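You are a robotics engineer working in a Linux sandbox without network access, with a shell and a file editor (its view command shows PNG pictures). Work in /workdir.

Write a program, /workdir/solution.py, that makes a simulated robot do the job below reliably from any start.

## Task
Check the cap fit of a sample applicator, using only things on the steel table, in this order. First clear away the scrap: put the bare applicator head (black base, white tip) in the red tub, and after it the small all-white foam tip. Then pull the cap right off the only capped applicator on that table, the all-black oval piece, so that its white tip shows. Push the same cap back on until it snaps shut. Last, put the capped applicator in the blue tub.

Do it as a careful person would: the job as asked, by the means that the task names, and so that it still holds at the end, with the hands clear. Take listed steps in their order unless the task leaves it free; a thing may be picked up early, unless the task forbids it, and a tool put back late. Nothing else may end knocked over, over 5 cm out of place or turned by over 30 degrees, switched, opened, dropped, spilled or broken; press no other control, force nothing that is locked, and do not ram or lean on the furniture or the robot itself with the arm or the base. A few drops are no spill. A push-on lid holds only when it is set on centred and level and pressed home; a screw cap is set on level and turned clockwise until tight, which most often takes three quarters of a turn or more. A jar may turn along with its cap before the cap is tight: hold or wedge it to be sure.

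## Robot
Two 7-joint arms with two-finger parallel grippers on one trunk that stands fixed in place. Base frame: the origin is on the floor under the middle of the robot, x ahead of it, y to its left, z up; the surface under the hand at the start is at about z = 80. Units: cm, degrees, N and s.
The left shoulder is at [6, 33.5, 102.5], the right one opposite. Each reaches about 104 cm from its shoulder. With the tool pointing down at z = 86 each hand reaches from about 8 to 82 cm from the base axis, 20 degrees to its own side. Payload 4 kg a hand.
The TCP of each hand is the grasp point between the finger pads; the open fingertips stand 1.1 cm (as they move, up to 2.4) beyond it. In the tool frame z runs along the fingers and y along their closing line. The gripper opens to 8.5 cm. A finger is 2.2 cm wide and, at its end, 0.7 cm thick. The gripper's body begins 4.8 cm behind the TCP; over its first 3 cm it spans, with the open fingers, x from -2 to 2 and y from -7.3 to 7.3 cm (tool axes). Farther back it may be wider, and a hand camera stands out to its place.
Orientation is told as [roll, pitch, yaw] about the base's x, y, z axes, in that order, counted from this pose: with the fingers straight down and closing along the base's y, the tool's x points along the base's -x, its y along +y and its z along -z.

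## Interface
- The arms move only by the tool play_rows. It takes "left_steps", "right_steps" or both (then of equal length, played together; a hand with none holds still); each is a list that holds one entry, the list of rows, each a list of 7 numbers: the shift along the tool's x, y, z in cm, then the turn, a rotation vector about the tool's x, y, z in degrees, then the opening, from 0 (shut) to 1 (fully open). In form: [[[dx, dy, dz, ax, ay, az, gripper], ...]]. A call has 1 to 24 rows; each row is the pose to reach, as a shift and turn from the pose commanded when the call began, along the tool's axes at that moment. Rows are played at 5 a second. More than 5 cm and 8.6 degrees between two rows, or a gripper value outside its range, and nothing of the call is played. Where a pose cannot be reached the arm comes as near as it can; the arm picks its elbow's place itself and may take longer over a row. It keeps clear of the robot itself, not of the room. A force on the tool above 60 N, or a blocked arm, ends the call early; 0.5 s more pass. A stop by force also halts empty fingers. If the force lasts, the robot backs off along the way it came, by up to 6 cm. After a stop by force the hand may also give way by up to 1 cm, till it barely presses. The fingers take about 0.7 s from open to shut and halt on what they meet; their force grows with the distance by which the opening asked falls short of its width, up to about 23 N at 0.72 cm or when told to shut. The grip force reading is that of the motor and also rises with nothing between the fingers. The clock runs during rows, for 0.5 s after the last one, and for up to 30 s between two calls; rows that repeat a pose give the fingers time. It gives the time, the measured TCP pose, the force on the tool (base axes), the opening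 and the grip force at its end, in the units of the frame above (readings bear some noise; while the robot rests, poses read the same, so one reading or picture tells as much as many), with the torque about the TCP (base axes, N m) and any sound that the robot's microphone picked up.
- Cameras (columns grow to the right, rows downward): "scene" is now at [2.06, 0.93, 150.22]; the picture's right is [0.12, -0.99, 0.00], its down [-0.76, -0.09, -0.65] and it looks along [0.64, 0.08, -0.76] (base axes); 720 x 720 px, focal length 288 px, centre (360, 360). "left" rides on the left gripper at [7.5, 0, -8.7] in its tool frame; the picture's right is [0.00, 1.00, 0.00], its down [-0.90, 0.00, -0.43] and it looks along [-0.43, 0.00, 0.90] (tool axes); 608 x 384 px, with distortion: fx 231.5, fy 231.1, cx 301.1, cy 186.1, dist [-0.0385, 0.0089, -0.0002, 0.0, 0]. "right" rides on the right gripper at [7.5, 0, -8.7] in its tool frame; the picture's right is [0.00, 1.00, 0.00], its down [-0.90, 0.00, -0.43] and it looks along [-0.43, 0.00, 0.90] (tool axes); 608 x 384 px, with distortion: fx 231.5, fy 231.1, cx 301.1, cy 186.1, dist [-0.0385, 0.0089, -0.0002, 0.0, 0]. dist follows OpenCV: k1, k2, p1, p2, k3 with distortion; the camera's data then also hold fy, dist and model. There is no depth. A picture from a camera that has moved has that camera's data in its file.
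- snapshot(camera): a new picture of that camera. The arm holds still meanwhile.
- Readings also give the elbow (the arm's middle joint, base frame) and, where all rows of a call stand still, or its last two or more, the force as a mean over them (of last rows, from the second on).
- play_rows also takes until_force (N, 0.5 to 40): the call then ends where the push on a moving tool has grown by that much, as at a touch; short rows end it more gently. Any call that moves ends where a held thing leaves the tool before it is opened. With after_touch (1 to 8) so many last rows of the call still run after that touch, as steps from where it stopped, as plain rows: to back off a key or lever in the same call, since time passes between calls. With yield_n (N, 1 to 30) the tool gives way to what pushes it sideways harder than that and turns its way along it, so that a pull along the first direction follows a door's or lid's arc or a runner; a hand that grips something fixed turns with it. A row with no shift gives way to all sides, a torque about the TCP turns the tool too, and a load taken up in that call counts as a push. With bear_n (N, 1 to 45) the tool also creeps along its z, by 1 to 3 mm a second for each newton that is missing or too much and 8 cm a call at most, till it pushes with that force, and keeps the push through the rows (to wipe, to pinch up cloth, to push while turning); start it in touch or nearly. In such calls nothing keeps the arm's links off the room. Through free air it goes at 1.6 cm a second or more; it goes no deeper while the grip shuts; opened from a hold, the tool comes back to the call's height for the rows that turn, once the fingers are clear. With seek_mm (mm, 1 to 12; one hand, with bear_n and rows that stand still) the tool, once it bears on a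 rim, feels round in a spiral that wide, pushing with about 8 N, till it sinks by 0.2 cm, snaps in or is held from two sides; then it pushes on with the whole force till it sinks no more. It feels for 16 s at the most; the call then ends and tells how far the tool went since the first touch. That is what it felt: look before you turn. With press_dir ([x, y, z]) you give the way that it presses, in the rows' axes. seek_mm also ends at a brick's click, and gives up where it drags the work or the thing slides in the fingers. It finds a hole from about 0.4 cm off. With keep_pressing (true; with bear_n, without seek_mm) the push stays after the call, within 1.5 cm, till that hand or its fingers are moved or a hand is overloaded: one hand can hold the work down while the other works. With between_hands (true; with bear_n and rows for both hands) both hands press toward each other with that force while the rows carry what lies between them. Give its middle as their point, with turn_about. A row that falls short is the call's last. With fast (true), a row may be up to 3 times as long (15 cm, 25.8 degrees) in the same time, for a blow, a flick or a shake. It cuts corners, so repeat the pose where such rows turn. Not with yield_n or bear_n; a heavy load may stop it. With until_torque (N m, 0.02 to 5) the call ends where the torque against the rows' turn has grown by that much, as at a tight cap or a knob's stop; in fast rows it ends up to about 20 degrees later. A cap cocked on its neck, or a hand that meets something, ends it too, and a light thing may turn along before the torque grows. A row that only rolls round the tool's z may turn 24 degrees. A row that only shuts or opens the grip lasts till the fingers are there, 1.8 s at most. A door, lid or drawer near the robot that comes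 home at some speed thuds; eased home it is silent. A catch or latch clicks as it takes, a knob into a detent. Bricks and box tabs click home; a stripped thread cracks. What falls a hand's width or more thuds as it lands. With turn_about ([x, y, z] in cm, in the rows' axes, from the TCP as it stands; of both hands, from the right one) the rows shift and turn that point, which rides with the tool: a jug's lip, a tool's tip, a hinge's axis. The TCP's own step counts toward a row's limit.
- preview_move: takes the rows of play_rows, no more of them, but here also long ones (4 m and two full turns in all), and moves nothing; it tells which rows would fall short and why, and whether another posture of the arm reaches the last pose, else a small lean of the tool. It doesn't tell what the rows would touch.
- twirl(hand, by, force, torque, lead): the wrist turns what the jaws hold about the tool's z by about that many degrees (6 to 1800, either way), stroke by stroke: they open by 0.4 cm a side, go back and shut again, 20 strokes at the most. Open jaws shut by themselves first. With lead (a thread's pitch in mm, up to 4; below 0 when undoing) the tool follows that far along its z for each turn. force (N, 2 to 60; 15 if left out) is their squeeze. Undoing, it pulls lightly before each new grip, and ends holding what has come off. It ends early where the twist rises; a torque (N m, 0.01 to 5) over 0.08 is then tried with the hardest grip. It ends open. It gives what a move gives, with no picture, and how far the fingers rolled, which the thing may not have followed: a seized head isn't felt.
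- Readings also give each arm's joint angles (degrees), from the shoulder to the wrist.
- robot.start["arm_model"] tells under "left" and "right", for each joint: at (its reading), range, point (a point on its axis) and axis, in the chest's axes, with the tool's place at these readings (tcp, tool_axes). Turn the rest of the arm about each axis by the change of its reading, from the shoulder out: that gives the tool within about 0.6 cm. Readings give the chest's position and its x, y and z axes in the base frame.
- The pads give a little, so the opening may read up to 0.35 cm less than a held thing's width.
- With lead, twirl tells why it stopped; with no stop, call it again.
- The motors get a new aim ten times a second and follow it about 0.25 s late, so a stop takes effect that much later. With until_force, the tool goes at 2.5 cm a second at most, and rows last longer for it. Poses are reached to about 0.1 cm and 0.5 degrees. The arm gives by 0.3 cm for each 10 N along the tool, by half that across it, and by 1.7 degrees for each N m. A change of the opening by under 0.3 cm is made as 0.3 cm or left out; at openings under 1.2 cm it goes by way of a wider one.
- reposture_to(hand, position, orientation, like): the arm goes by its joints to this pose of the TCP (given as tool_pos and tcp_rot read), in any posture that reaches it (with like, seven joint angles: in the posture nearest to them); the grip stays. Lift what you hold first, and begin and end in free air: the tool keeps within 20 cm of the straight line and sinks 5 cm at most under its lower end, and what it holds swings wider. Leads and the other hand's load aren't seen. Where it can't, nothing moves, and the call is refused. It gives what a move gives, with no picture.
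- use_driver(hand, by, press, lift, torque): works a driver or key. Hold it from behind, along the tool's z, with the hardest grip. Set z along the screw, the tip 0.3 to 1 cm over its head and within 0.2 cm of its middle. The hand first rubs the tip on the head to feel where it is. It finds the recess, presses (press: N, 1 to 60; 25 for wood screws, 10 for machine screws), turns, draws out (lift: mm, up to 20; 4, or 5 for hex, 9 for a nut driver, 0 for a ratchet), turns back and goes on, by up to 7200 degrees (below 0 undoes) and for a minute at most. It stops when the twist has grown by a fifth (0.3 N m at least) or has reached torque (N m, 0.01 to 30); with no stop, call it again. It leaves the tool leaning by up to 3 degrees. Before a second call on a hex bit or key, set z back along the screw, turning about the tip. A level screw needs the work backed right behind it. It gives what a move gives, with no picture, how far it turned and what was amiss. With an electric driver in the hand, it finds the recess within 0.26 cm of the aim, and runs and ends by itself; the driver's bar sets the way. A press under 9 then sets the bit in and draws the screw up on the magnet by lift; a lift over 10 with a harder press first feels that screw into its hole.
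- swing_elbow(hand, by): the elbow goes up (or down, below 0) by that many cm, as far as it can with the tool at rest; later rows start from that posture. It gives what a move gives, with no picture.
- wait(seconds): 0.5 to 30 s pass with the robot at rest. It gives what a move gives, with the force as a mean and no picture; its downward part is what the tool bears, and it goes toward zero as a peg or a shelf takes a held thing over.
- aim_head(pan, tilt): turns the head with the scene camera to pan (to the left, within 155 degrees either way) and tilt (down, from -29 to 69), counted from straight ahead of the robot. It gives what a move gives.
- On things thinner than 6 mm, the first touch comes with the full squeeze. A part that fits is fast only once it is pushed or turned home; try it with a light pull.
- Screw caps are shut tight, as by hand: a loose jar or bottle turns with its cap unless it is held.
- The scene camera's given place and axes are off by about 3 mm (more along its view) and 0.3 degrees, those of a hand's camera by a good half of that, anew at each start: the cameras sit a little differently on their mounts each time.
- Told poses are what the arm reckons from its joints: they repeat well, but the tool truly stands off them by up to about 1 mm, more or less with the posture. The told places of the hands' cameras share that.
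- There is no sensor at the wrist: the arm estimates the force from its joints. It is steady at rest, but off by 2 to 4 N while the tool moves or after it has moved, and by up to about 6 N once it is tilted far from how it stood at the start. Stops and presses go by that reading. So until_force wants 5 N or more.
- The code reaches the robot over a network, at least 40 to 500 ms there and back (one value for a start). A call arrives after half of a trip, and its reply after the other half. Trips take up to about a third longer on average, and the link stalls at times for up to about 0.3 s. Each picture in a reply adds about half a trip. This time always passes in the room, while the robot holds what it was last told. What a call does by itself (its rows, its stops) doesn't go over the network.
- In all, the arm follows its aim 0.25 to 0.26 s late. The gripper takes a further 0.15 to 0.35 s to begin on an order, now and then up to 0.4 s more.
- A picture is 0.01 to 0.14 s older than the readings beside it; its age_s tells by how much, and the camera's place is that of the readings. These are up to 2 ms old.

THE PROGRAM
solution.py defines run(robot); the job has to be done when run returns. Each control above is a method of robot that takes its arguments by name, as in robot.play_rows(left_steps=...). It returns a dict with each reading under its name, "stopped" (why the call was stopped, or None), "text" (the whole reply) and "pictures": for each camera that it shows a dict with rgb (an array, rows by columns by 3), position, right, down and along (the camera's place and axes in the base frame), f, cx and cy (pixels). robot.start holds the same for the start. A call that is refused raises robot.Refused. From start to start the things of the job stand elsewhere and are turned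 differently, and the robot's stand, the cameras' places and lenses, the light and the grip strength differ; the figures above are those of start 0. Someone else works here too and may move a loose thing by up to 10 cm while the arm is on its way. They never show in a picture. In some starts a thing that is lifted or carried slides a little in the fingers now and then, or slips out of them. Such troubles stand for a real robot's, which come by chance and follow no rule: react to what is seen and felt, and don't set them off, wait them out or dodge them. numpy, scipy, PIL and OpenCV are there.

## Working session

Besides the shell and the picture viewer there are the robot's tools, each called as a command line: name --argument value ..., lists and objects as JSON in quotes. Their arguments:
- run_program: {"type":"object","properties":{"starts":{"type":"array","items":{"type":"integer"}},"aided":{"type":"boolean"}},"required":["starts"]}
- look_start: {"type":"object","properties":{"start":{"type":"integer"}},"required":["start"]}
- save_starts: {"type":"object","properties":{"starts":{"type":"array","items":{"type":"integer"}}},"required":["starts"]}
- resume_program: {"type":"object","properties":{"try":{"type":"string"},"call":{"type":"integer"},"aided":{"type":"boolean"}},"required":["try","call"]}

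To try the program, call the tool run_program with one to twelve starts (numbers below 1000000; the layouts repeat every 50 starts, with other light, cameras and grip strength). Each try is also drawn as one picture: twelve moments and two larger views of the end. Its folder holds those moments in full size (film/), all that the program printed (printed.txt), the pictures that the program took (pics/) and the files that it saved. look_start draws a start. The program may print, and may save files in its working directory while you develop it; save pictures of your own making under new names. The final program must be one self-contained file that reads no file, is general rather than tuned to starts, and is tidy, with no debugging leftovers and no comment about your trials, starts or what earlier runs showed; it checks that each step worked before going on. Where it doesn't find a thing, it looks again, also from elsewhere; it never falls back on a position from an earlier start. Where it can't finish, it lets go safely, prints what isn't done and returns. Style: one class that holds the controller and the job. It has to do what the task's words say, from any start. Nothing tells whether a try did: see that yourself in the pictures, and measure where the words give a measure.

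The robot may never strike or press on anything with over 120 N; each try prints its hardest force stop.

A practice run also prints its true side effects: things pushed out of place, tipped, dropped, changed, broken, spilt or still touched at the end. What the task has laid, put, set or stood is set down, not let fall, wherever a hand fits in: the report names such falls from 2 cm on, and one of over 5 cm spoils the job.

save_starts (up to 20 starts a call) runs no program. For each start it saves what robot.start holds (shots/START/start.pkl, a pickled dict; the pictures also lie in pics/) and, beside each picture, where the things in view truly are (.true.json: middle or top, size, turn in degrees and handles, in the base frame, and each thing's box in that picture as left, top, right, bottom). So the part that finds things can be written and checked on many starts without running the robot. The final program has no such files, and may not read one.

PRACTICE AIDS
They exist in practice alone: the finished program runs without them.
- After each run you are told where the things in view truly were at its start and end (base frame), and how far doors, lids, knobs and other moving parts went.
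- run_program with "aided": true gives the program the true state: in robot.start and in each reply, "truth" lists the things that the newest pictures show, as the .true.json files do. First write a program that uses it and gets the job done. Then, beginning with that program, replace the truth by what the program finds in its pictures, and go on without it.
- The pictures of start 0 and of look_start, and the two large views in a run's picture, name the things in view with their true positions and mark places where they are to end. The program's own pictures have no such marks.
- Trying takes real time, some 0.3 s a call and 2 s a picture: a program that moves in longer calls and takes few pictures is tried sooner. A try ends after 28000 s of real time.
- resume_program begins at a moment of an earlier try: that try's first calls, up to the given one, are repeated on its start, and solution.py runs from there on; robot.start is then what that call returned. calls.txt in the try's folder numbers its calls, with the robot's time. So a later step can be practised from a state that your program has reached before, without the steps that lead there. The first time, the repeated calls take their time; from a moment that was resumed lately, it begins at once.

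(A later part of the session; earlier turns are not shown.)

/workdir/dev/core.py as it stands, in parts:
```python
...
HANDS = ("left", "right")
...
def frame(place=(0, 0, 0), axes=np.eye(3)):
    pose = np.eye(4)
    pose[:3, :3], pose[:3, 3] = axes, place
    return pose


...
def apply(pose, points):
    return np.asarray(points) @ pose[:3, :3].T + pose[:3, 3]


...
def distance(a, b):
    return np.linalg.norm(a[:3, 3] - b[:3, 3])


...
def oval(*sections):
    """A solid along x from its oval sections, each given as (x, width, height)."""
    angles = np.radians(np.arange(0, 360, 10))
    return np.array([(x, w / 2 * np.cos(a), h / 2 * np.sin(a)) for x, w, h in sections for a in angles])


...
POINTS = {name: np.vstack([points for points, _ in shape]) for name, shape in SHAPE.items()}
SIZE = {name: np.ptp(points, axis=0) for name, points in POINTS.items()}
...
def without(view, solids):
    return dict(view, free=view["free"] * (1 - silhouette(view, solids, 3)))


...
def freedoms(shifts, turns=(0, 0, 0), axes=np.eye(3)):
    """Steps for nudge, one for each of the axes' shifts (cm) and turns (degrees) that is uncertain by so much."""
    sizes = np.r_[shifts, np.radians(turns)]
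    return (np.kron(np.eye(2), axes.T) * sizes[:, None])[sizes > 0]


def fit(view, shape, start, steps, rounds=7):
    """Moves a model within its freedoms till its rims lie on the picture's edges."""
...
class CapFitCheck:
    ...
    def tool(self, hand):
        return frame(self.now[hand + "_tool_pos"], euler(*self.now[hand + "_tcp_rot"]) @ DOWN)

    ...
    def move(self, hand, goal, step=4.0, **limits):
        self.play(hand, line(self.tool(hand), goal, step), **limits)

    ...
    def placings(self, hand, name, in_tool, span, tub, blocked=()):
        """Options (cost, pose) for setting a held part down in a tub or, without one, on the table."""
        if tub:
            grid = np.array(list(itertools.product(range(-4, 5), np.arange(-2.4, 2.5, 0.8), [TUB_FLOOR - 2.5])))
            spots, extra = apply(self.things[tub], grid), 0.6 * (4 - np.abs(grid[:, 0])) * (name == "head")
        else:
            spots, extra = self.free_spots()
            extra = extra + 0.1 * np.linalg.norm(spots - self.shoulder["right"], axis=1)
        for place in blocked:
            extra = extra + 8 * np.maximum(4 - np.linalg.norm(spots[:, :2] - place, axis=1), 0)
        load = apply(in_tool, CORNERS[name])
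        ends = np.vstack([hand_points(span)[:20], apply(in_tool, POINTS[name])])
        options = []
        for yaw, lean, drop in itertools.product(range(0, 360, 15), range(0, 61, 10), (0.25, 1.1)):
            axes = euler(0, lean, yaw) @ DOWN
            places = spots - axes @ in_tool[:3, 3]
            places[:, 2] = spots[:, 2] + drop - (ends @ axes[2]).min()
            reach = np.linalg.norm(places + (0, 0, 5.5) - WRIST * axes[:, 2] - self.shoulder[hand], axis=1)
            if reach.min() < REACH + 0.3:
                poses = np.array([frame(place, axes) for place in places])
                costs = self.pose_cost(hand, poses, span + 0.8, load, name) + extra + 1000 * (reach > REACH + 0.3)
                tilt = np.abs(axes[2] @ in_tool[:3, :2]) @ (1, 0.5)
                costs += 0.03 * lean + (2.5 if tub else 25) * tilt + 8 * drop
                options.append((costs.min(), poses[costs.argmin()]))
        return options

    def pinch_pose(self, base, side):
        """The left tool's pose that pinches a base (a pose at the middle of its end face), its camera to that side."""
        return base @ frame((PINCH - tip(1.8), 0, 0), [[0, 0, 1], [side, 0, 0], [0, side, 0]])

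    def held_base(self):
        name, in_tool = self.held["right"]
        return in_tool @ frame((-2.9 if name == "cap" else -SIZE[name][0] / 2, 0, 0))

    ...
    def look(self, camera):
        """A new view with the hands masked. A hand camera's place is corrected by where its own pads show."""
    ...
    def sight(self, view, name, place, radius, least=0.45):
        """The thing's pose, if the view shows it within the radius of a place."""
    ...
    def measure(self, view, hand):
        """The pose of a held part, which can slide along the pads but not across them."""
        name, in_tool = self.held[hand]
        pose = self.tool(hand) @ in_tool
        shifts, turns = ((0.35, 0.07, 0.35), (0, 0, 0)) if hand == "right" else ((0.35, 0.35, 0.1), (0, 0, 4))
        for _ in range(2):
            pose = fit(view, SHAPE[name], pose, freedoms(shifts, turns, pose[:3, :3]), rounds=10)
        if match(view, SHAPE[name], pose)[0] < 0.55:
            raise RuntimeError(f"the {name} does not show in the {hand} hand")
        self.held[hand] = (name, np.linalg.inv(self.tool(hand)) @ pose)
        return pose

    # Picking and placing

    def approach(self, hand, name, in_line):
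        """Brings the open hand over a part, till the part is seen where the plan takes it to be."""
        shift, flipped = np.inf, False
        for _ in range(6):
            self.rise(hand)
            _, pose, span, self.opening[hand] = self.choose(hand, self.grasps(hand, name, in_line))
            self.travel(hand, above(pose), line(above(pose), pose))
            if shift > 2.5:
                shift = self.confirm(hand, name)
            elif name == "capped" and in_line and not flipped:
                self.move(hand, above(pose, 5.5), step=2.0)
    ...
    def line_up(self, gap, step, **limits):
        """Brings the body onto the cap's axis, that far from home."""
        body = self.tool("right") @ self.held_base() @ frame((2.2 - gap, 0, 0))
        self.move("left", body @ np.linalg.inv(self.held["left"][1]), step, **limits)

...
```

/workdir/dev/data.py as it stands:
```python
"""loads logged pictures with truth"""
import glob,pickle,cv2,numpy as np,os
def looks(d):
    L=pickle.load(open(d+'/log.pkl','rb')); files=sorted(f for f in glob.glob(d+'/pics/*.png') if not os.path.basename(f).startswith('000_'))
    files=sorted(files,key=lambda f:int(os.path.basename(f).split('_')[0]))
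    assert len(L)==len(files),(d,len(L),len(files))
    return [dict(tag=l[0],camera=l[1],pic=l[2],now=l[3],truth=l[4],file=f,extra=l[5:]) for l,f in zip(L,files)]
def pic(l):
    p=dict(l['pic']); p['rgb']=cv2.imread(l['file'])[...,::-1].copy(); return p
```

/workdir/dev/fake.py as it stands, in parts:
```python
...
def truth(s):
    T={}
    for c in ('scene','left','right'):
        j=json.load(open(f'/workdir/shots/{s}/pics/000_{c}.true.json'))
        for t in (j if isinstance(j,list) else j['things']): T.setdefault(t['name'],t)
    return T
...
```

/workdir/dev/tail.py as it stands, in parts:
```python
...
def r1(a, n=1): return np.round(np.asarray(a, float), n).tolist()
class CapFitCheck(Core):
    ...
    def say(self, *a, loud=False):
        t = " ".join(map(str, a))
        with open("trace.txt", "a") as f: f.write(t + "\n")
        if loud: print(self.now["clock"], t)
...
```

```bash
cd /workdir && sed -n 760,1100p dev/core.py; cat dev/tail.py; cat dev/mk.sh; cat /tmp/t5.py; cat dev/pv.py
```

```text
    def approach(self, hand, name, in_line):
        """Brings the open hand over a part, till the part is seen where the plan takes it to be."""
        shift, flipped = np.inf, False
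        for _ in range(6):
            self.rise(hand)
            _, pose, span, self.opening[hand] = self.choose(hand, self.grasps(hand, name, in_line))
            self.travel(hand, above(pose), line(above(pose), pose))
            if shift > 2.5:
                shift = self.confirm(hand, name)
            elif name == "capped" and in_line and not flipped:
                self.move(hand, above(pose, 5.5), step=2.0)
                view = self.look(hand)
                part = fit(view, SHAPE[name], self.things[name], freedoms((0.3, 0.3, 0), (0, 0, 5)))
                if rate(view, name, part) < 0.2:
                    shift = np.inf
                elif seam(view, part) > 0.2:
                    return pose, span
                else:
                    self.things[name], flipped = spun(part, 180), True
            else:
                return pose, span
        raise RuntimeError(f"the {name} does not stay in one place")

    def pick(self, hand, name, in_line=False):
        if name not in self.things:
            self.locate(name, hand)
        self.park(HANDS[hand == "left"])
        if in_line and min((grasp[0] for grasp in self.grasps(hand, name, True)), default=np.inf) > 20:
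            self.pick(hand, name)
            self.put(hand)
        pose, span = self.approach(hand, name, in_line)
        self.move(hand, pose, step=1.0, until_force=8)
        if distance(self.tool(hand), pose) > 0.6:
            raise RuntimeError(f"the fingers were stopped on their way to the {name}")
        width = self.grip(hand, 0.62 * span if name == "foam" else 0.0)
        if not self.gripping(hand) or not span - (1.0 if name == "foam" else 0.5) < width < span + 0.5:
            self.grip(hand, span + 1.5)
            raise RuntimeError(f"the fingers missed the {name}")
        in_tool = np.linalg.inv(self.tool(hand)) @ self.things.pop(name)
        in_tool[1, 3] = 0
        self.held[hand] = (name, in_tool)
        self.rise(hand)

    def lower(self, hand, tub=None):
        """Brings the held part down into a tub or onto the table, till it all but rests there."""
        name, in_tool = self.held[hand]
        shift, blocked = np.inf if tub else 0, []
        for _ in range(7):
            self.rise(hand)
            pose = self.choose(hand, self.placings(hand, name, in_tool, self.now[hand + "_width"], tub, blocked))[1]
            self.travel(hand, above(pose), line(above(pose), pose))
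            if shift > 1.5:
                shift = self.confirm(hand, tub)
                continue
            self.move(hand, frame((0, 0, 5.5)) @ pose, step=2.5)
            self.move(hand, pose, step=1.0, until_force=7)
            if distance(self.tool(hand), pose) > 1.3:
                blocked.append((pose @ in_tool)[:2, 3])
            elif not tub or self.inside(hand, tub):
                return
            shift = np.inf if tub else 0
        raise RuntimeError(f"the {name} finds no place to be set down")

    def inside(self, hand, tub):
        """Whether the tub still shows around the lowered hand."""
        return likeness(self.look(hand), SHAPE[tub], self.things[tub])[0] > 0.6

    def let_go(self, hand):
        name, in_tool = self.held[hand]
        self.things[name] = self.tool(hand) @ in_tool
        self.release(hand, 1.2 if name == "foam" else 0.8)
        self.rise(hand)

    def put(self, hand, tub=None):
        name = self.holding(hand)
        self.park(HANDS[hand == "left"])
        self.lower(hand, tub)
        self.let_go(hand)
        # A part that was let go in a tub right on another one shows no outline of its own.
        heaped = tub and sum(distance(pose, self.things[name]) < 3 for n, pose in self.things.items() if n != tub) > 1
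        if not self.glance(hand, name, self.things[name][:2, 3], 14) and not heaped:
            self.locate(name, hand)
        if self.tub_at(self.things[name][:3, 3]) != tub:
            raise RuntimeError(f"the {name} is not where it was set down")

    def deliver(self, name, tub):
        """Puts a part in a tub, with the hand that holds it or else the one that suits both places."""
        def cost(hand):
            grasp, pose, span, _ = min(self.grasps(hand, name), key=lambda option: option[0])
            placings = self.placings(hand, name, np.linalg.inv(pose) @ self.things[name], span, tub)
            return grasp + min((placing[0] for placing in placings), default=np.inf) + 40 * (hand == "left")

        if tub not in self.things:
            self.locate(tub)
        if not self.held:
            if name not in self.things:
                self.locate(name)
            self.pick(min(HANDS, key=cost), name)
        self.put(next(iter(self.held)), tub)

    # The cap

    def meet(self):
        """Brings the hands together, the left one 10 cm short of the base. Gives the side of its camera."""
        if "left" in self.held:
            sides = [np.sign(self.held["left"][1][0, 1])]
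        else:
            sides, self.opening["left"] = (1, -1), 3.5
        right, far, side = self.work_poses(sides)
        self.travel("right", right)
        self.travel("left", far)
        return side

    def take_base(self):
        """Pinches the base of the part in the right hand with the left one."""
        side = self.meet()
        self.measure(self.look("right"), "right")
        base = self.tool("right") @ self.held_base()
        pinch = self.pinch_pose(base, side)
        self.move("left", pinch @ frame((0, 0, -3)), step=2.0)
        self.move("left", pinch, step=1.0, until_force=8)
        if not 1.4 < self.grip("left", 0.0) < 2.2 or not self.gripping("left"):
            self.grip("left", 3.5)
            raise RuntimeError("the fingers missed the base")
        self.held["left"] = ("body", np.linalg.inv(pinch) @ base @ frame((2.2, 0, 0)))

    def pull_cap(self):
        if "left" in self.held:
            self.held["left"] = ("capped", self.held["left"][1] @ frame((0.3, 0, 0)))
            self.put("left")
        if "right" not in self.held:
            self.pick("right", "capped", in_line=True)
        self.take_base()
        self.advance("left", -1.5, step=0.3)
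        self.advance("left", -4.0, step=1.0)
        self.measure(self.look("right"), "left")  # finds the body only if its white tip shows
        self.set_apart(True)

    def gather(self):
        """Gets the loose body into the left hand, by way of the right one, and the loose cap into the right."""
        if "left" not in self.held:
            if self.holding("right") == "cap":
                self.locate("body")
                self.put("right")
            if "right" not in self.held:
                self.pick("right", "body", in_line=True)
            self.take_base()
            self.release("right", 1.5)
            self.advance("right", -5)
            self.advance("left", -8)
        if "right" not in self.held:
            self.pick("right", "cap", in_line=True)
            self.meet()

    def gap(self):
        """How far the body still is from home in the cap."""
        home = self.tool("right") @ self.held_base()
        return 2.2 - (np.linalg.inv(home) @ self.tool("left") @ self.held["left"][1])[0, 3]

    def line_up(self, gap, step, **limits):
        """Brings the body onto the cap's axis, that far from home."""
        body = self.tool("right") @ self.held_base() @ frame((2.2 - gap, 0, 0))
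        self.move("left", body @ np.linalg.inv(self.held["left"][1]), step, **limits)

    def push_cap(self):
        for _ in range(5):
            for gap in (5.0, 4.2):
                self.line_up(gap, 2.0)
                view = self.look("right")
                for hand in HANDS:
                    self.measure(view, hand)
            self.line_up(3.7, 1.0)
            self.line_up(-0.6, 0.4, until_force=8)
            for _ in range(10):
                if not self.apart or self.gap() > 0.45 or np.linalg.norm(self.now["left_contact_force"]) > 27:
                    break
                self.advance("left", 0.35, step=0.2)
            if not self.apart:
                break
            self.advance("left", self.gap() - 5, step=1.0)
        else:
            raise RuntimeError("the cap does not snap shut")
        self.release("left", 1.7)
        self.advance("left", -10)
        self.measure(self.look("right"), "right")

    def check_cap(self):
        if self.apart:
            self.gather()
        else:
            self.pull_cap()
        self.push_cap()

    # The job

    def withdraw(self):
        """Draws the left hand back from the right one, and the hands up from the table."""
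        for hand in HANDS:
            if hand not in self.held and self.opening[hand] < 3.5:
                self.grip(hand, 3.5)
        gap = distance(self.tool("left"), self.tool("right"))
        if gap < 12:
            self.advance("left", gap - 15)
        for hand in HANDS:
            self.rise(hand)

    def set_down(self):
        for hand in HANDS:
            if hand in self.held:
                self.park(HANDS[hand == "left"])
                self.lower(hand)
                self.let_go(hand)

    def attempt(self, step, tries=5):
        """Runs a step till it works. Gives the last trouble if it never does."""
        trouble = None
        for _ in range(tries):
            try:
                if trouble:
                    self.withdraw()
                return step()
            except (RuntimeError, self.robot.Refused) as error:
                trouble = error
        return trouble

    def run(self):
        steps = [("looking over the table", self.survey),
                 ("putting the bare head in the red tub", lambda: self.deliver("head", "red")),
                 ("putting the foam tip in the red tub", lambda: self.deliver("foam", "red")),
                 ("pulling the cap off and snapping it back on", self.check_cap),
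                 ("putting the applicator in the blue tub", lambda: self.deliver("capped", "blue"))]
        for i, (_, step) in enumerate(steps):
            trouble = self.attempt(step)
            if trouble:
                print(f"Stopped: {trouble}. Not done: " + "; ".join(text for text, _ in steps[i:]) + ".")
                self.attempt(self.withdraw)
                self.attempt(self.set_down)
                break
        for hand in HANDS:
            self.attempt(lambda: self.park(hand))


def run(robot):
    CapFitCheck(robot).run()


# ---- practice logging ----
import pickle, inspect, time
NAMES = {"applicator head": "head", "spare white tip": "foam", "black cap": "cap", "capped applicator": "body", "reject tub": "red", "sample tub": "blue"}
Core = CapFitCheck
def r1(a, n=1): return np.round(np.asarray(a, float), n).tolist()
class CapFitCheck(Core):
    def __init__(self, robot):
        self.pics, self.truth, self.lasttruth, self.count = [], {}, {}, 0
        snap = robot.snapshot
        def snapshot(**k):
            self.snap = snap(**k); self.count += 1; self.take_truth(dict(self.now, truth=self.snap.get("truth", [])))
            return self.snap
        robot.snapshot = snapshot
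        super().__init__(robot)
    def say(self, *a, loud=False):
        t = " ".join(map(str, a))
        with open("trace.txt", "a") as f: f.write(t + "\n")
        if loud: print(self.now["clock"], t)
    def stack(self):
        names = [f.function for f in inspect.stack(0)[2:]]
        return ">".join(n for n in reversed(names[:names.index("attempt")] if "attempt" in names else []) if n not in ("<lambda>", "logged", "snapshot", "play", "move", "note", "look", "check_cap", "deliver"))
    def take_truth(self, reply):
        for t in reply.get("truth", []):
            n = NAMES.get(t["name"])
            if n:
                self.truth[n] = frame(t["centre"], euler(yaw=t["yaw"]) if n in TUBS else euler(0, t["tilt"] - 90, t["yaw"] - 90))
                if n == "cap": self.truth["capped"] = self.truth[n] @ frame((-0.4, 0, 0))
                old, self.lasttruth[n] = self.lasttruth.get(n), (t["centre"], min(np.linalg.norm(np.subtract(t["centre"], reply[h + "_tool_pos"])) for h in HANDS) < 6)
                if old and not old[1] and (not self.lasttruth[n][1] or n in TUBS) and np.linalg.norm(np.subtract(old[0], t["centre"])) > 0.7:
                    self.say("SHIFT", n, old[0], "->", t["centre"], t["yaw"], t["tilt"], self.stack(), loud=True)
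    def note(self, reply):
        self.count += 1
        self.take_truth(reply)
        if True:
            h = max(HANDS, key=lambda h: np.abs(np.subtract(reply[h + "_tool_pos"], self.now[h + "_tool_pos"])).sum() + abs(reply[h + "_width"] - self.now[h + "_width"]))
            rel = ""
            for k, (n, _) in self.held.items():
                if n in self.truth: rel += f" {n}@{k[0]}{r1(apply(np.linalg.inv(frame(reply[k + '_tool_pos'], euler(*reply[k + '_tcp_rot']) @ DOWN)), self.truth[n][:3, 3]))}"
            if len(self.held) == 2 and "cap" in self.truth and "body" in self.truth: rel += f" gap{distance(self.truth['cap'], self.truth['body']) - 0.7:.1f}/{self.gap():.2f}"
            self.say(self.count, reply["clock"], self.stack(), h[0], r1(reply[h + "_tool_pos"]), r1(reply[h + "_tcp_rot"], 0), "w", reply[h + "_width"], "g", reply[h + "_grasp_force"], "F", r1(np.linalg.norm(reply[h + "_contact_force"])), rel, reply.get("heard") or "", (reply["stopped"] or "")[:70])
        return super().note(reply)
    def look(self, camera):
        view = super().look(camera)
        pic = {k: v for k, v in view.items() if not (isinstance(v, np.ndarray) and v.ndim > 1)}
        self.pics.append((self.stack(), camera, pic, {k: v for k, v in self.now.items() if k not in ("pictures", "truth")}, self.snap.get("truth"), dict(self.things), dict(self.held), self.count))
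        self.say(self.count, "  look", camera, self.stack())
        return view
    def sight(self, view, name, place, radius, least=0.45):
        global BEST
        BEST = []
        pose = super().sight(view, name, place, radius, least)
        err = None if pose is None or name not in self.truth else distance(pose, self.truth[name])
        bad = err is not None and err > (2.2 if self.pics[-1][1] == "scene" else 0.7) or pose is None and name not in TUBS
        self.say("     sight", name, None if pose is None else (r1(pose[:3, 3]), round(heading(pose[:3, 0])), "up", r1(pose[2, :3])), "ratings", r1(sorted(BEST)[::-1][:3], 2), "err", err and r1(err, 2), "#%d" % self.count, loud=bad)
        return pose
    def measure(self, view, hand):
        name, before = self.held[hand]
        pose = super().measure(view, hand)
        rel = np.linalg.inv(before) @ self.held[hand][1]
        self.say("     measure", name, r1(rel[:3, 3], 2), "yaw", r1(heading(rel[:3, 0])), "match", r1(match(view, SHAPE[name], pose), 2), "err", r1(apply(np.linalg.inv(pose), self.truth[name][:3, 3]), 2) if name in self.truth else "", loud=np.linalg.norm(rel[:3, 3]) > 0.45)
        return pose
    def gap(self):
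        g = super().gap(); return g
    def attempt(self, step, tries=5):
        def logged():
            try: return step()
            except (RuntimeError, self.robot.Refused) as e:
                self.say("TROUBLE", e, "#%d" % self.count, loud=True); raise
        return super().attempt(logged, tries)
    def run(self):
        try: super().run()
        finally:
            pickle.dump(self.pics, open("log.pkl", "wb"))
            print("calls", self.count, "pics", len(self.pics), "cpu", round(time.process_time()), "apart", self.apart, "seam", SEAMS)
BEST, SEAMS, rate0, seam0 = [], [], rate, seam
def rate(view, name, pose):
    BEST.append(rate0(view, name, pose)); return BEST[-1]
def seam(view, pose):
    SEAMS.append(round(float(seam0(view, pose)), 2)); return SEAMS[-1]
cd /workdir; cat dev/core.py dev/tail.py $@ > solution.py; python3 -c "import ast;ast.parse(open('solution.py').read())"
import sys; sys.path.insert(0,'/workdir/dev')
from pv import *; import glob
ims=[]; rng=np.random.default_rng(0); R=[]
for d in sorted(glob.glob('runs/01[01]_*')):
    out=[d[14:]]
    for l in data.looks(d):
        if l['camera']=='left' and l['tag'] in('open','standoff'):
            v,T=mkview(l); tool=T['left']; w=l['now']['left_width']; p=data.pic(l)
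            if l['tag']=='standoff':
                view = prepare(p, 1 - silhouette(p, [apply(tool, b) for b in hand_blocks(w)[1:8:2]], 2))
                seen = fit(view, pads(w), tool, freedoms((0.22, 0.22, 0.22)), rounds=9); err=apply(np.linalg.inv(tool), seen[:3, 3]); out+=['cal',err.round(2).tolist(),round(match(view,pads(w),seen)[0],2)]
            v['position']=v['position']-tool[:3,:3]@err
            if sys.argv[1]=='own': v=prepare(dict(p,position=v['position']),1-silhouette(v,[apply(tool,b) for b in hand_blocks(w)[:9]],2))
            base=tool@frame((0,0,tip(1.8)-0.6),np.array([[0,0,1],[-1,0,0],[0,-1,0]]).T)
            face=base@frame((3 if l['tag']=='standoff' else 6.8,0,0))
            if l['tag']=='open': v=without(v,[apply(base@frame((2.2,0,0)),POINTS['body'])])
            S=[(oval((0,3.1,1.8)),'dark')]; zs=[]
            for k in range(6):
                st=face@frame((rng.normal(0,0.2),rng.normal(0,0.1),[-0.9,-0.5,-0.2,0.2,0.5,0.9][k]))
                P=fit(v,S,st,freedoms((0,0.2,0.6),axes=face[:3,:3]),rounds=9); zs.append((np.linalg.inv(face)@P)[2,3])
            out+=[l['tag'][0],round(np.median(zs),2),round(np.abs(zs-np.median(zs)).max(),2),np.round(match(v,S,P),2).tolist()]
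            ims.append(show.crop(core,v,[(S,P,(0,255,0))],(300,170),45,200,d[14:],0.6))
    print(*out)
show.sheet(ims[::3][:16],'view/a.png',8)
"""python3 dev/pv.py run count,count,... [half] [size] [cols]: crops of logged looks with the models at their believed poses"""
import sys; sys.path.insert(0,'/workdir/dev')
import data,show,core,pickle; from core import *
def mkview(l):
    p=data.pic(l); T={h:frame(l['now'][h+'_tool_pos'],euler(*l['now'][h+'_tcp_rot'])@DOWN) for h in HANDS}
    B=[apply(T[h],b) for h in HANDS for b in hand_blocks(l['now'][h+'_width'])[:9 if h==l['camera'] else None]]
    return prepare(p,1-silhouette(p,B,2)),T
NAMES = {"applicator head": "head", "spare white tip": "foam", "black cap": "cap", "capped applicator": "body", "reject tub": "red", "sample tub": "blue"}
def truth(l):
    out={}
    for t in l['truth'] or []:
        n=NAMES.get(t['name'])
        if n: out[n]=frame(t["centre"], euler(yaw=t["yaw"]) if n in TUBS else euler(0, t["tilt"] - 90, t["yaw"] - 90))
    return out
if __name__=='__main__':
    half,size,cols=([int(a) for a in sys.argv[3:]]+[110,380,4][len(sys.argv)-3:]); ims=[]
    for run,sel in zip(sys.argv[1].split('+'),sys.argv[2].split('+')):
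      L=data.looks('/workdir/runs/'+run)
      for c in sel.split(','):
        c,_,name=c.partition(':')
        l=[l for l in L if l['extra'][2]==int(c)][0]; v,T=mkview(l); things,held,_=l['extra']
        items=[(SHAPE[n],T[h]@it,(0,255,0)) for h,(n,it) in held.items()]
        centre=project(v,(truth(l).get(name) if name in truth(l) else things[name])[:3,3]) if name else (300,160)
        ims.append(show.crop(core,v,items,centre,half,size,run[9:]+' '+c,0.7))
    show.sheet(ims,'/workdir/view/a.png',min(cols,len(ims)))
```

```bash
cd /workdir && cp dev/core.py dev/core_v1.py && python3 - <<'EOF'
s=open('dev/core.py').read()
def rep(a,b):
    global s
    assert s.count(a)==1,(s.count(a),a)
    s=s.replace(a,b)
rep('''    def look(self, camera):
        """A new view with the hands masked. A hand camera's place is corrected by where its own pads show."""''',
'''    def look(self, camera, masked=HANDS):
        """A new view with the hands masked. A hand camera's place is corrected by where its own pads show."""''')
rep('''for hand in HANDS
                  for block in hand_blocks''','''for hand in masked
                  for block in hand_blocks''')
rep('''        """The pose of a held part, which can slide along the pads but not across them."""
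        name, in_tool = self.held[hand]
        pose = self.tool(hand) @ in_tool
        shifts, turns = ((0.35, 0.07, 0.35), (0, 0, 0)) if hand == "right" else ((0.35, 0.35, 0.1), (0, 0, 4))
''','''        """Where a held part has slid to, along its length and its wide side, from a view of the right camera."""
        name, in_tool = self.held[hand]
        pose = self.tool(hand) @ in_tool
        shifts, turns = ((0.35, 0.07, 0), (0, 0, 0)) if hand == "right" else ((0.35, 0.35, 0), (0, 0, 4))
''')
rep('''        self.held[hand] = (name, np.linalg.inv(self.tool(hand)) @ pose)
        return pose
''','''        self.held[hand] = (name, np.linalg.inv(self.tool(hand)) @ pose)

    def measure_end(self):
        """Where the right hand's part has slid to along its narrow side, from the left camera's view of its end."""
        view = self.look("left", masked=["left"])
        if "left" in self.held:
            view = without(view, [apply(self.tool("left") @ self.held["left"][1], POINTS["body"])])
        name, in_tool = self.held["right"]
        pose, end = self.tool("right") @ in_tool, [(oval((-SIZE[name][0] / 2, 3.1, 1.8)), "dark")]
        steps = freedoms((0, 0.15, 0.3), axes=pose[:3, :3])
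        fits = [fit(view, end, pose @ frame((0, 0, shift)), steps, rounds=9) for shift in (0, -0.7, 0.7)]
        seen = max(fits, key=lambda seen: match(view, end, seen)[0] - 0.1 * distance(seen, pose))
        if match(view, end, seen)[0] > 0.7:
            self.held["right"] = (name, in_tool @ frame((0, 0, (np.linalg.inv(pose) @ seen)[2, 3])))
''')
rep('''        base = self.tool("right") @ self.held_base()
        pinch = self.pinch_pose(base, side)
        self.move("left", pinch @ frame((0, 0, -3)), step=2.0)
        self.move("left", pinch, step=1.0, until_force=8)
''','''        self.move("left", self.pinch_pose(self.tool("right") @ self.held_base(), side) @ frame((0, 0, -3)), step=2.0)
        self.measure_end()
        self.measure(self.look("right"), "right")
        base = self.tool("right") @ self.held_base()
        pinch = self.pinch_pose(base, side)
        self.move("left", pinch @ frame((0, 0, -1.5)), step=1.0)
        self.move("left", pinch, step=0.5, until_force=8)
''')
rep('''            for gap in (5.0, 4.2):
                self.line_up(gap, 2.0)
''','''            self.line_up(6.0, 2.0)
            self.measure_end()
            for gap in (5.0, 4.2):
                self.line_up(gap, 2.0)
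''')
rep('''            spots, extra = apply(self.things[tub], grid), 0.6 * (4 - np.abs(grid[:, 0])) * (name == "head")
''','''            spots, extra = apply(self.things[tub], grid), np.zeros(len(grid))
''')
rep('''                costs += 0.03 * lean + (2.5 if tub else 25) * tilt + 8 * drop
                options.append((costs.min(), poses[costs.argmin()]))
        return options
''','''                options.append((costs + 0.03 * lean + (2.5 if tub else 25) * tilt + 8 * drop, poses))
        if options and name == "head":  # leave a good spot for the foam tip
            crowding = 8 * np.maximum(5 - np.linalg.norm(spots[:, None] - spots, axis=-1), 0)
            later = (np.min([costs for costs, _ in options], 0) + crowding).min(1)
            options = [(costs + later - later.min(), poses) for costs, poses in options]
        return [(costs.min(), poses[costs.argmin()]) for costs, poses in options]
''')
open('dev/core.py','w').write(s)
s=open('dev/tail.py').read()
rep('''    def look(self, camera):
        view = super().look(camera)''','''    def look(self, camera, masked=HANDS):
        view = super().look(camera, masked)''')
rep('''        pose = super().measure(view, hand)
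''','''        super().measure(view, hand); pose = self.tool(hand) @ self.held[hand][1]
''')
rep('''        return pose
    def gap(self):
        g = super().gap(); return g
''','''    def measure_end(self):
        global MATCH
        name, before = self.held["right"]
        super().measure_end(); pose = self.tool("right") @ self.held["right"][1]
        rel = np.linalg.inv(before) @ self.held["right"][1]
        self.say("     end", name, r1(rel[2, 3], 2), "match", r1(MATCH, 2), "cal", r1(self.camera_errors["left"], 2), "err", r1(apply(np.linalg.inv(pose), self.truth[name][:3, 3]), 2) if name in self.truth else "", loud=abs(rel[2, 3]) > 0.35 or MATCH[0] < 0.7)
''')
s+='''match0 = match
def match(*a):
    global MATCH
    MATCH = match0(*a); return MATCH
'''
open('dev/tail.py','w').write(s)
EOF
cat dev/fake.py; cat dev/allfake.sh; ls runs | tail -20
```

```text
"""kinematic stand-in for the robot, to check plans against lamp and bottle"""
import sys,pickle,json,copy,time,importlib.util,io,contextlib,os
import numpy as np
from scipy.spatial.transform import Rotation as Rot
def load(path):
    sp=importlib.util.spec_from_file_location('m',path); m=importlib.util.module_from_spec(sp); sp.loader.exec_module(m); return m
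def truth(s):
    T={}
    for c in ('scene','left','right'):
        j=json.load(open(f'/workdir/shots/{s}/pics/000_{c}.true.json'))
        for t in (j if isinstance(j,list) else j['things']): T.setdefault(t['name'],t)
    return T
class Refused(Exception): pass
class Fake:
    Refused=Refused
    def __init__(s,m,n,jig=0,seed=0):
        s.m=m; s.start=pickle.load(open(f'/workdir/shots/{n}/start.pkl','rb')); s.now={k:copy.deepcopy(v) for k,v in s.start.items() if k!='pictures'}
        s.T=truth(n); h=s.T['applicator head']
        s.room=m.frame((*h['centre'][:2],0),m.euler(yaw=h['yaw']))@m.frame((-57,-9.8,0))
        s.K=m.CapFitCheck(s); s.C=None; s.least={'lamp':99,'bottle':99,'jl':99}; s.where={}; s.rows=0
    def dist(s,hand,pts,pose,w):
        m=s.m; inv=np.linalg.inv(s.room)
        arm=np.vstack([pts[3]+(pts[5]-pts[3])*t for t in np.linspace(0,1,12)]+[pts[5]+(pose[:3,3]-15*pose[:3,2]-pts[5])*t for t in np.linspace(0,1,6)])
        P=np.vstack([arm,m.apply(pose,m.hand_points(w))]); r=np.r_[np.full(len(arm),4.8),np.zeros(len(P)-len(arm))]
        keep=np.r_[np.ones(len(arm),bool),m.hand_points(w)[:,2]>-17.5]
        P=m.apply(inv,P)[keep]; r=r[keep]
        def cyl(c,R,z0,z1):
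            a=np.linalg.norm(P[:,:2]-c,axis=1)-R; b=np.maximum(z0-P[:,2],P[:,2]-z1)
            return (np.hypot(np.maximum(a,0),np.maximum(b,0))+np.minimum(np.maximum(a,b),0)-r).min()
        d={'lamp':min(cyl((71.5,32),8.5,105,116),cyl((71.5,32),5,116,126),cyl((91.9,32),8.5,80,82.6),cyl((90,32),2.5,80,120)),
           'bottle':min(cyl((89.6,-10),3.2,80,107),cyl((89.6,-6),3.2,80,107))}
        for k,v in d.items():
            if v<s.least[k]: s.least[k]=v; s.where[k]=(hand,pose[:3,3].round(0).tolist(),s.now[hand+'_tcp_rot'])
    def play_rows(s,left_steps=None,right_steps=None,**kw):
        m=s.m; hand='left' if left_steps else 'right'; rows=(left_steps or right_steps)[0]
        base=m.frame(s.now[hand+'_tool_pos'],m.euler(*s.now[hand+'_tcp_rot'])@m.DOWN); q=np.array(s.now[hand+'_joint angles'],float)
        prev=np.eye(4); low,high=np.transpose(s.start['arm_model'][hand]['range'])
        for r in rows:
            st=m.frame(r[:3],Rot.from_rotvec(r[3:6],degrees=True).as_matrix()); goal=base@st
            assert np.linalg.norm(st[:3,3]-prev[:3,3])<=5 and np.degrees(Rot.from_matrix(prev[:3,:3].T@st[:3,:3]).magnitude())<=8.6; prev=st
            for _ in range(4):
                pose,J,pts=s.K.kinematics(hand,q)
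                e=np.r_[goal[:3,3]-pose[:3,3],30*Rot.from_matrix(goal[:3,:3]@pose[:3,:3].T).as_rotvec()]
                q+=np.degrees(J.T@np.linalg.solve(J@J.T+np.eye(6),e))
            s.least['jl']=min(s.least['jl'],(q-low).min(),(high-q).min())
            s.now[hand+'_tool_pos']=goal[:3,3].round(2).tolist(); s.now[hand+'_tcp_rot']=Rot.from_matrix(goal[:3,:3]@m.DOWN).as_euler('xyz',degrees=True).round(1).tolist()
            s.dist(hand,pts,goal,r[6]*8.5); s.rows+=1
        s.now[hand+'_joint angles']=q.tolist(); w=rows[-1][6]*8.5
        C=s.C; s.now['heard']=''
        if w<2.05:
            if s.now[hand+'_grasp_force']<1:
                s.now[hand+'_grasp_force']=20; s.now[hand+'_width']=1.8
                for n,p in C.things.items():
                    if n not in m.TUBS and m.distance(p,goal)<4: s.now[hand+'_width']=m.SIZE[n][np.abs(goal[:3,1]@p[:3,:3]).argmax()]-0.2*(n=='foam')
        else: s.now[hand+'_width']=w; s.now[hand+'_grasp_force']=0
        if len(C.held)==2 and C.held['right'][0]=='cap': s.now['heard']='snap' if C.gap()<0.1 else 'pop'
        s.now['stopped']=None
        return copy.deepcopy(s.now)
    def aim_head(s,**k): return copy.deepcopy(s.now)
def stub(m,f):
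    N={"head":"applicator head","foam":"spare white tip","capped":"capped applicator","red":"reject tub","blue":"sample tub"}
    class C(m.CapFitCheck):
        def look(s,camera): return None
        def sight(s,view,name,place,radius):
            if name in s.last_place:
                p=s.things[name]; return m.spun(m.frame((*p[:2,3],80.2))@m.stances(name)[0],m.heading(p[:3,0]))
            t=f.T[N[name]]
            return m.spun(m.frame((*t['centre'][:2],80))@m.stances(name)[0],t['yaw']-90*(name not in m.TUBS))
        def measure(s,view,hand,hidden=()): return s.tool(hand)@s.held[hand][1]
        def inside(s,hand,tub): return True
        def work_poses(s,sides):
            r=super().work_poses(sides); b=r[0]@s.held_base(); print('work',(b[:3,3]-(0,0,80)).round().tolist(),round(m.heading(b[:3,0])),r[2]); return r
        def choose(s,hand,options,height=m.CARRY):
            r=super().choose(hand,options,height)
            if height and r[0]>12: print(hand[0],round(r[0]))
            return r
        def attempt(s,step,tries=5):
            def logged():
                try: return step()
                except RuntimeError as e: print('TROUBLE',e); raise
            return super().attempt(logged,2)
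    m.fit=lambda view,shape,start,*a,**k:start; m.rate=lambda *a:1; m.seam=lambda *a:1
    f.C=C(f); return f.C
if __name__=='__main__':
    m=load(os.path.abspath(sys.argv[1])); os.chdir('/tmp')
    for n in eval(sys.argv[2]):
        f=Fake(m,n); t=time.time(); out=io.StringIO()
        with contextlib.redirect_stdout(out): stub(m,f).run()
        print(n,f'{time.time()-t:.0f}s rows',f.rows,{k:round(float(v),1) for k,v in f.least.items()},' '.join(l.strip().replace(' cost','') for l in out.getvalue().splitlines()),{k:v for k,v in f.where.items() if f.least[k]<4},flush=True)
cd /workdir; python3 dev/fake.py $1 "range(0,25)" > /tmp/f1.txt 2>&1 & python3 dev/fake.py $1 "range(25,50)" > /tmp/f2.txt 2>&1; wait; cat /tmp/f1.txt /tmp/f2.txt | sed "s/'//g; s/pick //g; s/\.0,/,/g; s/\.0\]/]/g; s/, /,/g" | cut -c1-330
012_start0
012_start16
012_start28
012_start6
013_start0
014_start0
014_start16
014_start6
015_start104
015_start109
015_start113
015_start119
015_start121
015_start128
015_start130
015_start146
015_start52
015_start63
015_start65
015_start98
```

```bash
cd /workdir && python3 - <<'EOF'
s=open('dev/core.py').read()
def rep(a,b):
    global s
    assert s.count(a)==1,(s.count(a),a)
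    s=s.replace(a,b)
rep('''        self.measure(self.look("right"), "right")
        self.move("left", self.pinch_pose(self.tool("right") @ self.held_base(), side) @ frame((0, 0, -3)), step=2.0)
        self.measure_end()
        self.measure(self.look("right"), "right")
''','''        view = self.look("right")
        self.measure(view, "right")
        self.move("left", self.pinch_pose(self.tool("right") @ self.held_base(), side) @ frame((0, 0, -3)), step=2.0)
        self.measure_end()
        self.measure(view, "right")
''')
open('dev/core.py','w').write(s)
s=open('dev/fake.py').read()
rep('''def look(s,camera): return None''','''def look(s,camera,masked=None): return None
        def measure_end(s): pass''')
rep('def sight(s,view,name,place,radius):','def sight(s,view,name,place,radius,least=0):')
open('dev/fake.py','w').write(s)
EOF
sh dev/mk.sh; OMP_NUM_THREADS=1 python3 dev/fake.py dev/core.py "[9,13]"
```

```text
9 10s rows 365 {'lamp': 7.7, 'bottle': 7.8, 'jl': 13.0} r 47 r 47 r 44 r 44 work [67.0, 1.0, 8.0] -45 -1 {}
13 11s rows 370 {'lamp': 12.9, 'bottle': 5.9, 'jl': 13.4} r 52 r 51 r 30 r 30 work [67.0, 2.0, 8.0] -45 -1 r 18 r 18 {}
```

run_program --starts '[130]' --aided true

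```text
start 130: the program ran to its end; ended at 166 s after 88 calls; force stops 0; side effects: none; picture: runs/016_start130/film.png
truly, at the start (base frame, cm): applicator head middle [62.0, 9.8, 80.7], turned 0.0 degrees; reject tub middle [77.4, 9.8, 82.5], turned -97.0 degrees; spare white tip middle [68.0, 3.0, 80.6], turned 0.0 degrees; capped applicator middle [62.0, -10.2, 80.9], turned 0.0 degrees; sample tub middle [76.6, -10.9, 82.5], turned 28.0 degrees; black cap middle [62.0, -10.9, 80.9], turned 0.0 degrees
truly, at the end (base frame, cm): applicator head middle [78.0, 8.1, 81.1], turned -18.0 degrees; reject tub middle [77.4, 9.8, 82.5], turned -97.0 degrees; spare white tip middle [79.6, 12.8, 81.0], turned 29.0 degrees; capped applicator middle [76.0, -11.9, 81.3], turned -150.0 degrees; sample tub middle [76.6, -10.9, 82.5], turned 28.0 degrees; empty tray middle [70.6, -58.0, 80.7], turned -90.0 degrees
truly, parts that move: spray bottle trigger turns from 0 (shut) to 20 (open) degrees: -0 at the start, -0 to -0 on the way, -0 at the end; inspection lamp switch slides from 0 (shut) to 2 (open) mm: -0 at the start, -0 to -0 on the way, -0 at the end
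calls 88 pics 21 cpu 26 apart False seam [2.07]
```

```bash
cd /workdir && grep -n -E "take_base|pull_cap|push_cap|measure| end " runs/016_start130/trace.txt | cut -c1-230 | sed -n 1,70p
```

```text
57:36 74.1 pull_cap>pick>approach>travel r [62.4, -13.2, 90.6] [-0.0, 20.0, -92.0] w 4.56 g 0.2 F 1.4   
58:37   look right pull_cap>pick>approach>confirm>glance
62:38 76.5 pull_cap>pick>approach>travel r [62.0, -11.3, 90.4] [0.0, -0.0, -91.0] w 3.87 g 0.0 F 1.3   
63:39 77.9 pull_cap>pick>approach r [62.0, -11.3, 85.6] [0.0, -0.0, -90.0] w 3.87 g 0.1 F 2.1   
64:40   look right pull_cap>pick>approach
65:41 80.3 pull_cap>pick r [62.0, -11.3, 82.3] [-0.0, 0.0, -90.0] w 3.87 g 0.1 F 1.5   
66:42 81.9 pull_cap>pick>grip r [62.0, -11.3, 82.4] [-0.0, 0.0, -90.0] w 3.08 g 43.2 F 1.7   
67:43 83.6 pull_cap>pick>rise r [62.0, -11.3, 90.4] [-0.0, 0.0, -90.0] w 3.08 g 42.8 F 1.0  capped@r[0.7, -0.0, 1.5]  
68:44 87.8 pull_cap>take_base>meet>travel r [64.2, -5.2, 89.7] [25.0, 3.0, -60.0] w 3.08 g 42.4 F 1.2  capped@r[0.7, -0.0, 1.5]  
69:45 92.7 pull_cap>take_base>meet>travel l [39.2, 46.5, 93.4] [0.0, -0.0, 176.0] w 3.48 g 0.1 F 1.1  capped@r[0.8, -0.0, 1.5]  
70:46 97.4 pull_cap>take_base>meet>travel l [42.3, 40.1, 93.3] [-15.0, -4.0, -40.0] w 3.48 g 0.1 F 1.0  capped@r[0.7, -0.0, 1.5]  
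71:47 102.2 pull_cap>take_base>meet>travel l [57.2, 8.2, 92.1] [-86.0, -25.0, 29.0] w 3.48 g 0.0 F 5.9  capped@r[0.7, -0.0, 1.5]  
72:48   look right pull_cap>take_base
73:     measure capped [0.06, -0.0, -0.0] yaw 0.0 match [0.95, 0.63] err [-0.01, -0.01, -0.02]
74:49 104.1 pull_cap>take_base l [60.7, 2.1, 88.8] [-87.0, -25.0, 29.0] w 3.48 g 0.1 F 5.6  capped@r[0.8, -0.0, 1.5]  
75:50   look left pull_cap>take_base>measure_end>measure_end
76:     end capped -0.1 match [0.87, 1.0] cal [[0.17, -0.01, 0.01]] err [-0.02, -0.01, 0.07]
77:     measure capped [0.04, 0.0, -0.0] yaw 0.0 match [0.94, 0.63] err [-0.06, -0.01, 0.07]
78:51 105.8 pull_cap>take_base l [61.4, 0.9, 88.7] [-87.0, -25.0, 28.0] w 3.48 g 0.1 F 5.1  capped@r[0.8, -0.0, 1.5]  
79:52 107.3 pull_cap>take_base l [62.2, -0.5, 88.6] [-87.0, -25.0, 28.0] w 3.48 g 0.1 F 4.9  capped@r[0.7, -0.0, 1.5]  
80:53 108.9 pull_cap>take_base>grip l [62.3, -0.4, 88.6] [-87.0, -25.0, 28.0] w 1.85 g 42.7 F 6.1  capped@r[0.7, 0.0, 1.5]  
81:54 110.8 pull_cap>advance l [61.5, 0.9, 88.6] [-87.0, -25.0, 28.0] w 1.85 g 42.5 F 5.3  capped@r[0.8, -0.0, 1.5] body@l[0.1, -0.1, 3.9] gap1.5/-0.01 pop 
82:55 112.5 pull_cap>advance l [59.5, 4.3, 88.8] [-87.0, -25.0, 28.0] w 1.85 g 42.2 F 4.8  cap@r[0.3, -0.0, 1.5] body@l[0.1, -0.1, 3.9] gap5.6/1.50  
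83:56   look right pull_cap
84:     measure body [-0.1, -0.02, -0.0] yaw -0.5 match [0.95, 0.7] err [0.03, 0.01, 0.05]
85:57 114.0 push_cap>line_up l [59.3, 4.7, 88.9] [-87.0, -25.0, 29.0] w 1.85 g 43.3 F 5.5  cap@r[0.4, -0.0, 1.5] body@l[0.1, -0.1, 4.0] gap5.9/5.60  
86:58   look left push_cap>measure_end>measure_end
87:     end cap -0.0 match [1.0, 0.75] cal [[0.17, -0.01, 0.01]] err [-0.06, -0.01, 0.09]
88:59 115.3 push_cap>line_up l [59.7, 3.7, 88.8] [-87.0, -25.0, 29.0] w 1.85 g 42.6 F 6.1  cap@r[0.3, -0.0, 1.5] body@l[0.1, -0.1, 3.9] gap4.9/6.02  
89:60   look right push_cap
90:     measure body [-0.03, -0.05, 0.0] yaw -0.2 match [0.92, 0.69] err [0.03, 0.0, 0.09]
91:     measure cap [0.04, 0.05, -0.0] yaw -0.0 match [0.93, 0.57] err [-0.08, -0.06, 0.09]
92:61 116.8 push_cap>line_up l [60.3, 3.2, 88.7] [-87.0, -25.0, 29.0] w 1.85 g 43.2 F 5.3  cap@r[0.3, -0.0, 1.5] body@l[0.1, -0.0, 3.9] gap4.1/5.03  
93:62   look right push_cap
94:     measure body [0.06, -0.01, 0.0] yaw -0.4 match [0.91, 0.67] err [0.0, 0.0, 0.13]
95:     measure cap [-0.03, -0.01, -0.0] yaw 0.0 match [0.92, 0.58] err [-0.05, -0.05, 0.09]
96:63 118.1 push_cap>line_up l [60.4, 2.7, 88.8] [-87.0, -25.0, 30.0] w 1.85 g 42.5 F 5.9  cap@r[0.3, -0.0, 1.5] body@l[0.1, -0.1, 3.9] gap3.6/4.15  
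97:64 121.3 push_cap>line_up l [62.4, -0.7, 88.5] [-87.0, -25.0, 30.0] w 1.85 g 42.8 F 5.4  cap@r[0.3, -0.0, 1.4] body@l[0.1, -0.1, 3.9] gap0.2/3.68  stopped in row 11 (left hand): the force on the tool changed by as muc
98:65 122.4 push_cap>advance l [62.6, -0.9, 88.5] [-87.0, -25.0, 30.0] w 1.85 g 42.7 F 4.8  cap@r[0.3, 0.0, 1.4] body@l[0.1, -0.1, 3.9] gap0.2/0.20  
99:66 123.6 push_cap>advance r [64.7, -5.9, 89.6] [25.0, 2.0, -61.0] w 3.08 g 43.2 F 4.9  cap@r[0.4, -0.0, 1.5] body@l[0.1, -0.1, 3.9] gap0.1/0.16  
100:67 124.7 push_cap>advance l [62.8, -1.3, 88.5] [-87.0, -25.0, 30.0] w 1.85 g 42.9 F 7.1  cap@r[0.3, 0.0, 1.5] body@l[0.1, -0.0, 4.0] gap0.2/0.17  
101:68 125.8 push_cap>advance l [63.0, -1.5, 88.4] [-87.0, -25.0, 30.0] w 1.85 g 42.8 F 9.4  cap@r[0.3, 0.0, 1.5] body@l[0.1, -0.1, 3.9] gap0.1/0.19  
102:69 126.9 push_cap>advance l [63.1, -1.7, 88.4] [-87.0, -25.0, 30.0] w 1.85 g 43.0 F 11.1  cap@r[0.3, 0.1, 1.4] body@l[0.1, -0.1, 3.9] gap0.1/0.14  
103:70 128.1 push_cap>advance l [63.3, -1.9, 88.4] [-87.0, -25.0, 30.0] w 1.85 g 42.6 F 13.2  cap@r[0.3, -0.0, 1.4] body@l[0.1, -0.1, 3.9] gap0.2/0.13  
104:71 129.2 push_cap>advance l [63.4, -2.1, 88.4] [-88.0, -25.0, 30.0] w 1.85 g 43.0 F 14.9  cap@r[0.3, -0.0, 1.5] body@l[0.1, -0.1, 4.0] gap-0.0/0.12 snap 
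105:72 130.5 push_cap>release>grip l [63.8, -2.7, 88.4] [-87.0, -25.0, 30.0] w 3.52 g 0.1 F 5.3  capped@r[0.7, -0.0, 1.4]  
106:73 132.2 push_cap>advance l [58.6, 5.9, 88.9] [-87.0, -25.0, 30.0] w 3.52 g 0.0 F 5.6  capped@r[0.7, -0.0, 1.4]  
107:74   look right push_cap
108:     measure capped [-0.02, -0.02, -0.0] yaw 0.0 match [0.9, 0.62] err [-0.01, -0.05, 0.18]
```

```bash
cd /workdir && cat runs/*/calls.txt | grep -i -o -E "stopped.*" | sed -E 's/[0-9.]+/N/g' | cut -c1-150 | sort | uniq -c | sort -rn | head; head -c 900 runs/016_start130/calls.txt; ls shots | tr '\n' ' '; grep -l -i -E "slip|SHIFT" runs/*/printed.txt
```

```text
1 2.2 s play_rows
2 4.7 s play_rows
3 6.0 s aim_head
4 6.2 s snapshot
5 14.9 s play_rows
6 17.3 s play_rows
7 17.6 s snapshot
8 19.6 s play_rows
9 23.5 s play_rows
10 25.8 s play_rows
11 27.6 s play_rows
12 30.3 s play_rows
13 30.6 s snapshot
14 32.9 s play_rows
15 34.2 s play_rows
16 37.1 s play_rows
17 37.3 s snapshot
18 38.8 s play_rows
19 40.3 s play_rows
20 40.5 s snapshot
21 46.6 s play_rows
22 46.9 s snapshot
23 49.0 s play_rows
24 52.9 s play_rows
25 55.2 s play_rows
26 56.7 s play_rows
27 59.5 s play_rows
28 59.7 s snapshot
29 62.4 s play_rows
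30 63.6 s play_rows
31 66.6 s play_rows
32 66.8 s snapshot
33 68.3 s play_rows
34 70.1 s play_rows
35 70.4 s snapshot
36 74.1 s play_rows
37 74.3 s snapshot
38 76.5 s play_rows
39 77.9 s play_rows
40 78.1 s snapshot
41 80.3 s play_rows
42 81.9 s play_rows
43 83.6 s play_rows
44 87.8 s play_rows
45 92.7 s play_rows
46 97.4 s play_rows
47 100 1 10 11 12 13 14 15 16 17 18 19 2 20 21 22 23 24 25 26 27 28 29 3 30 31 32 33 34 35 36 37 38 39 4 40 41 42 43 44 45 46 47 48 49 5 6 7 8 9 runs/010_start13/printed.txt
runs/010_start48/printed.txt
runs/011_start52/printed.txt
```

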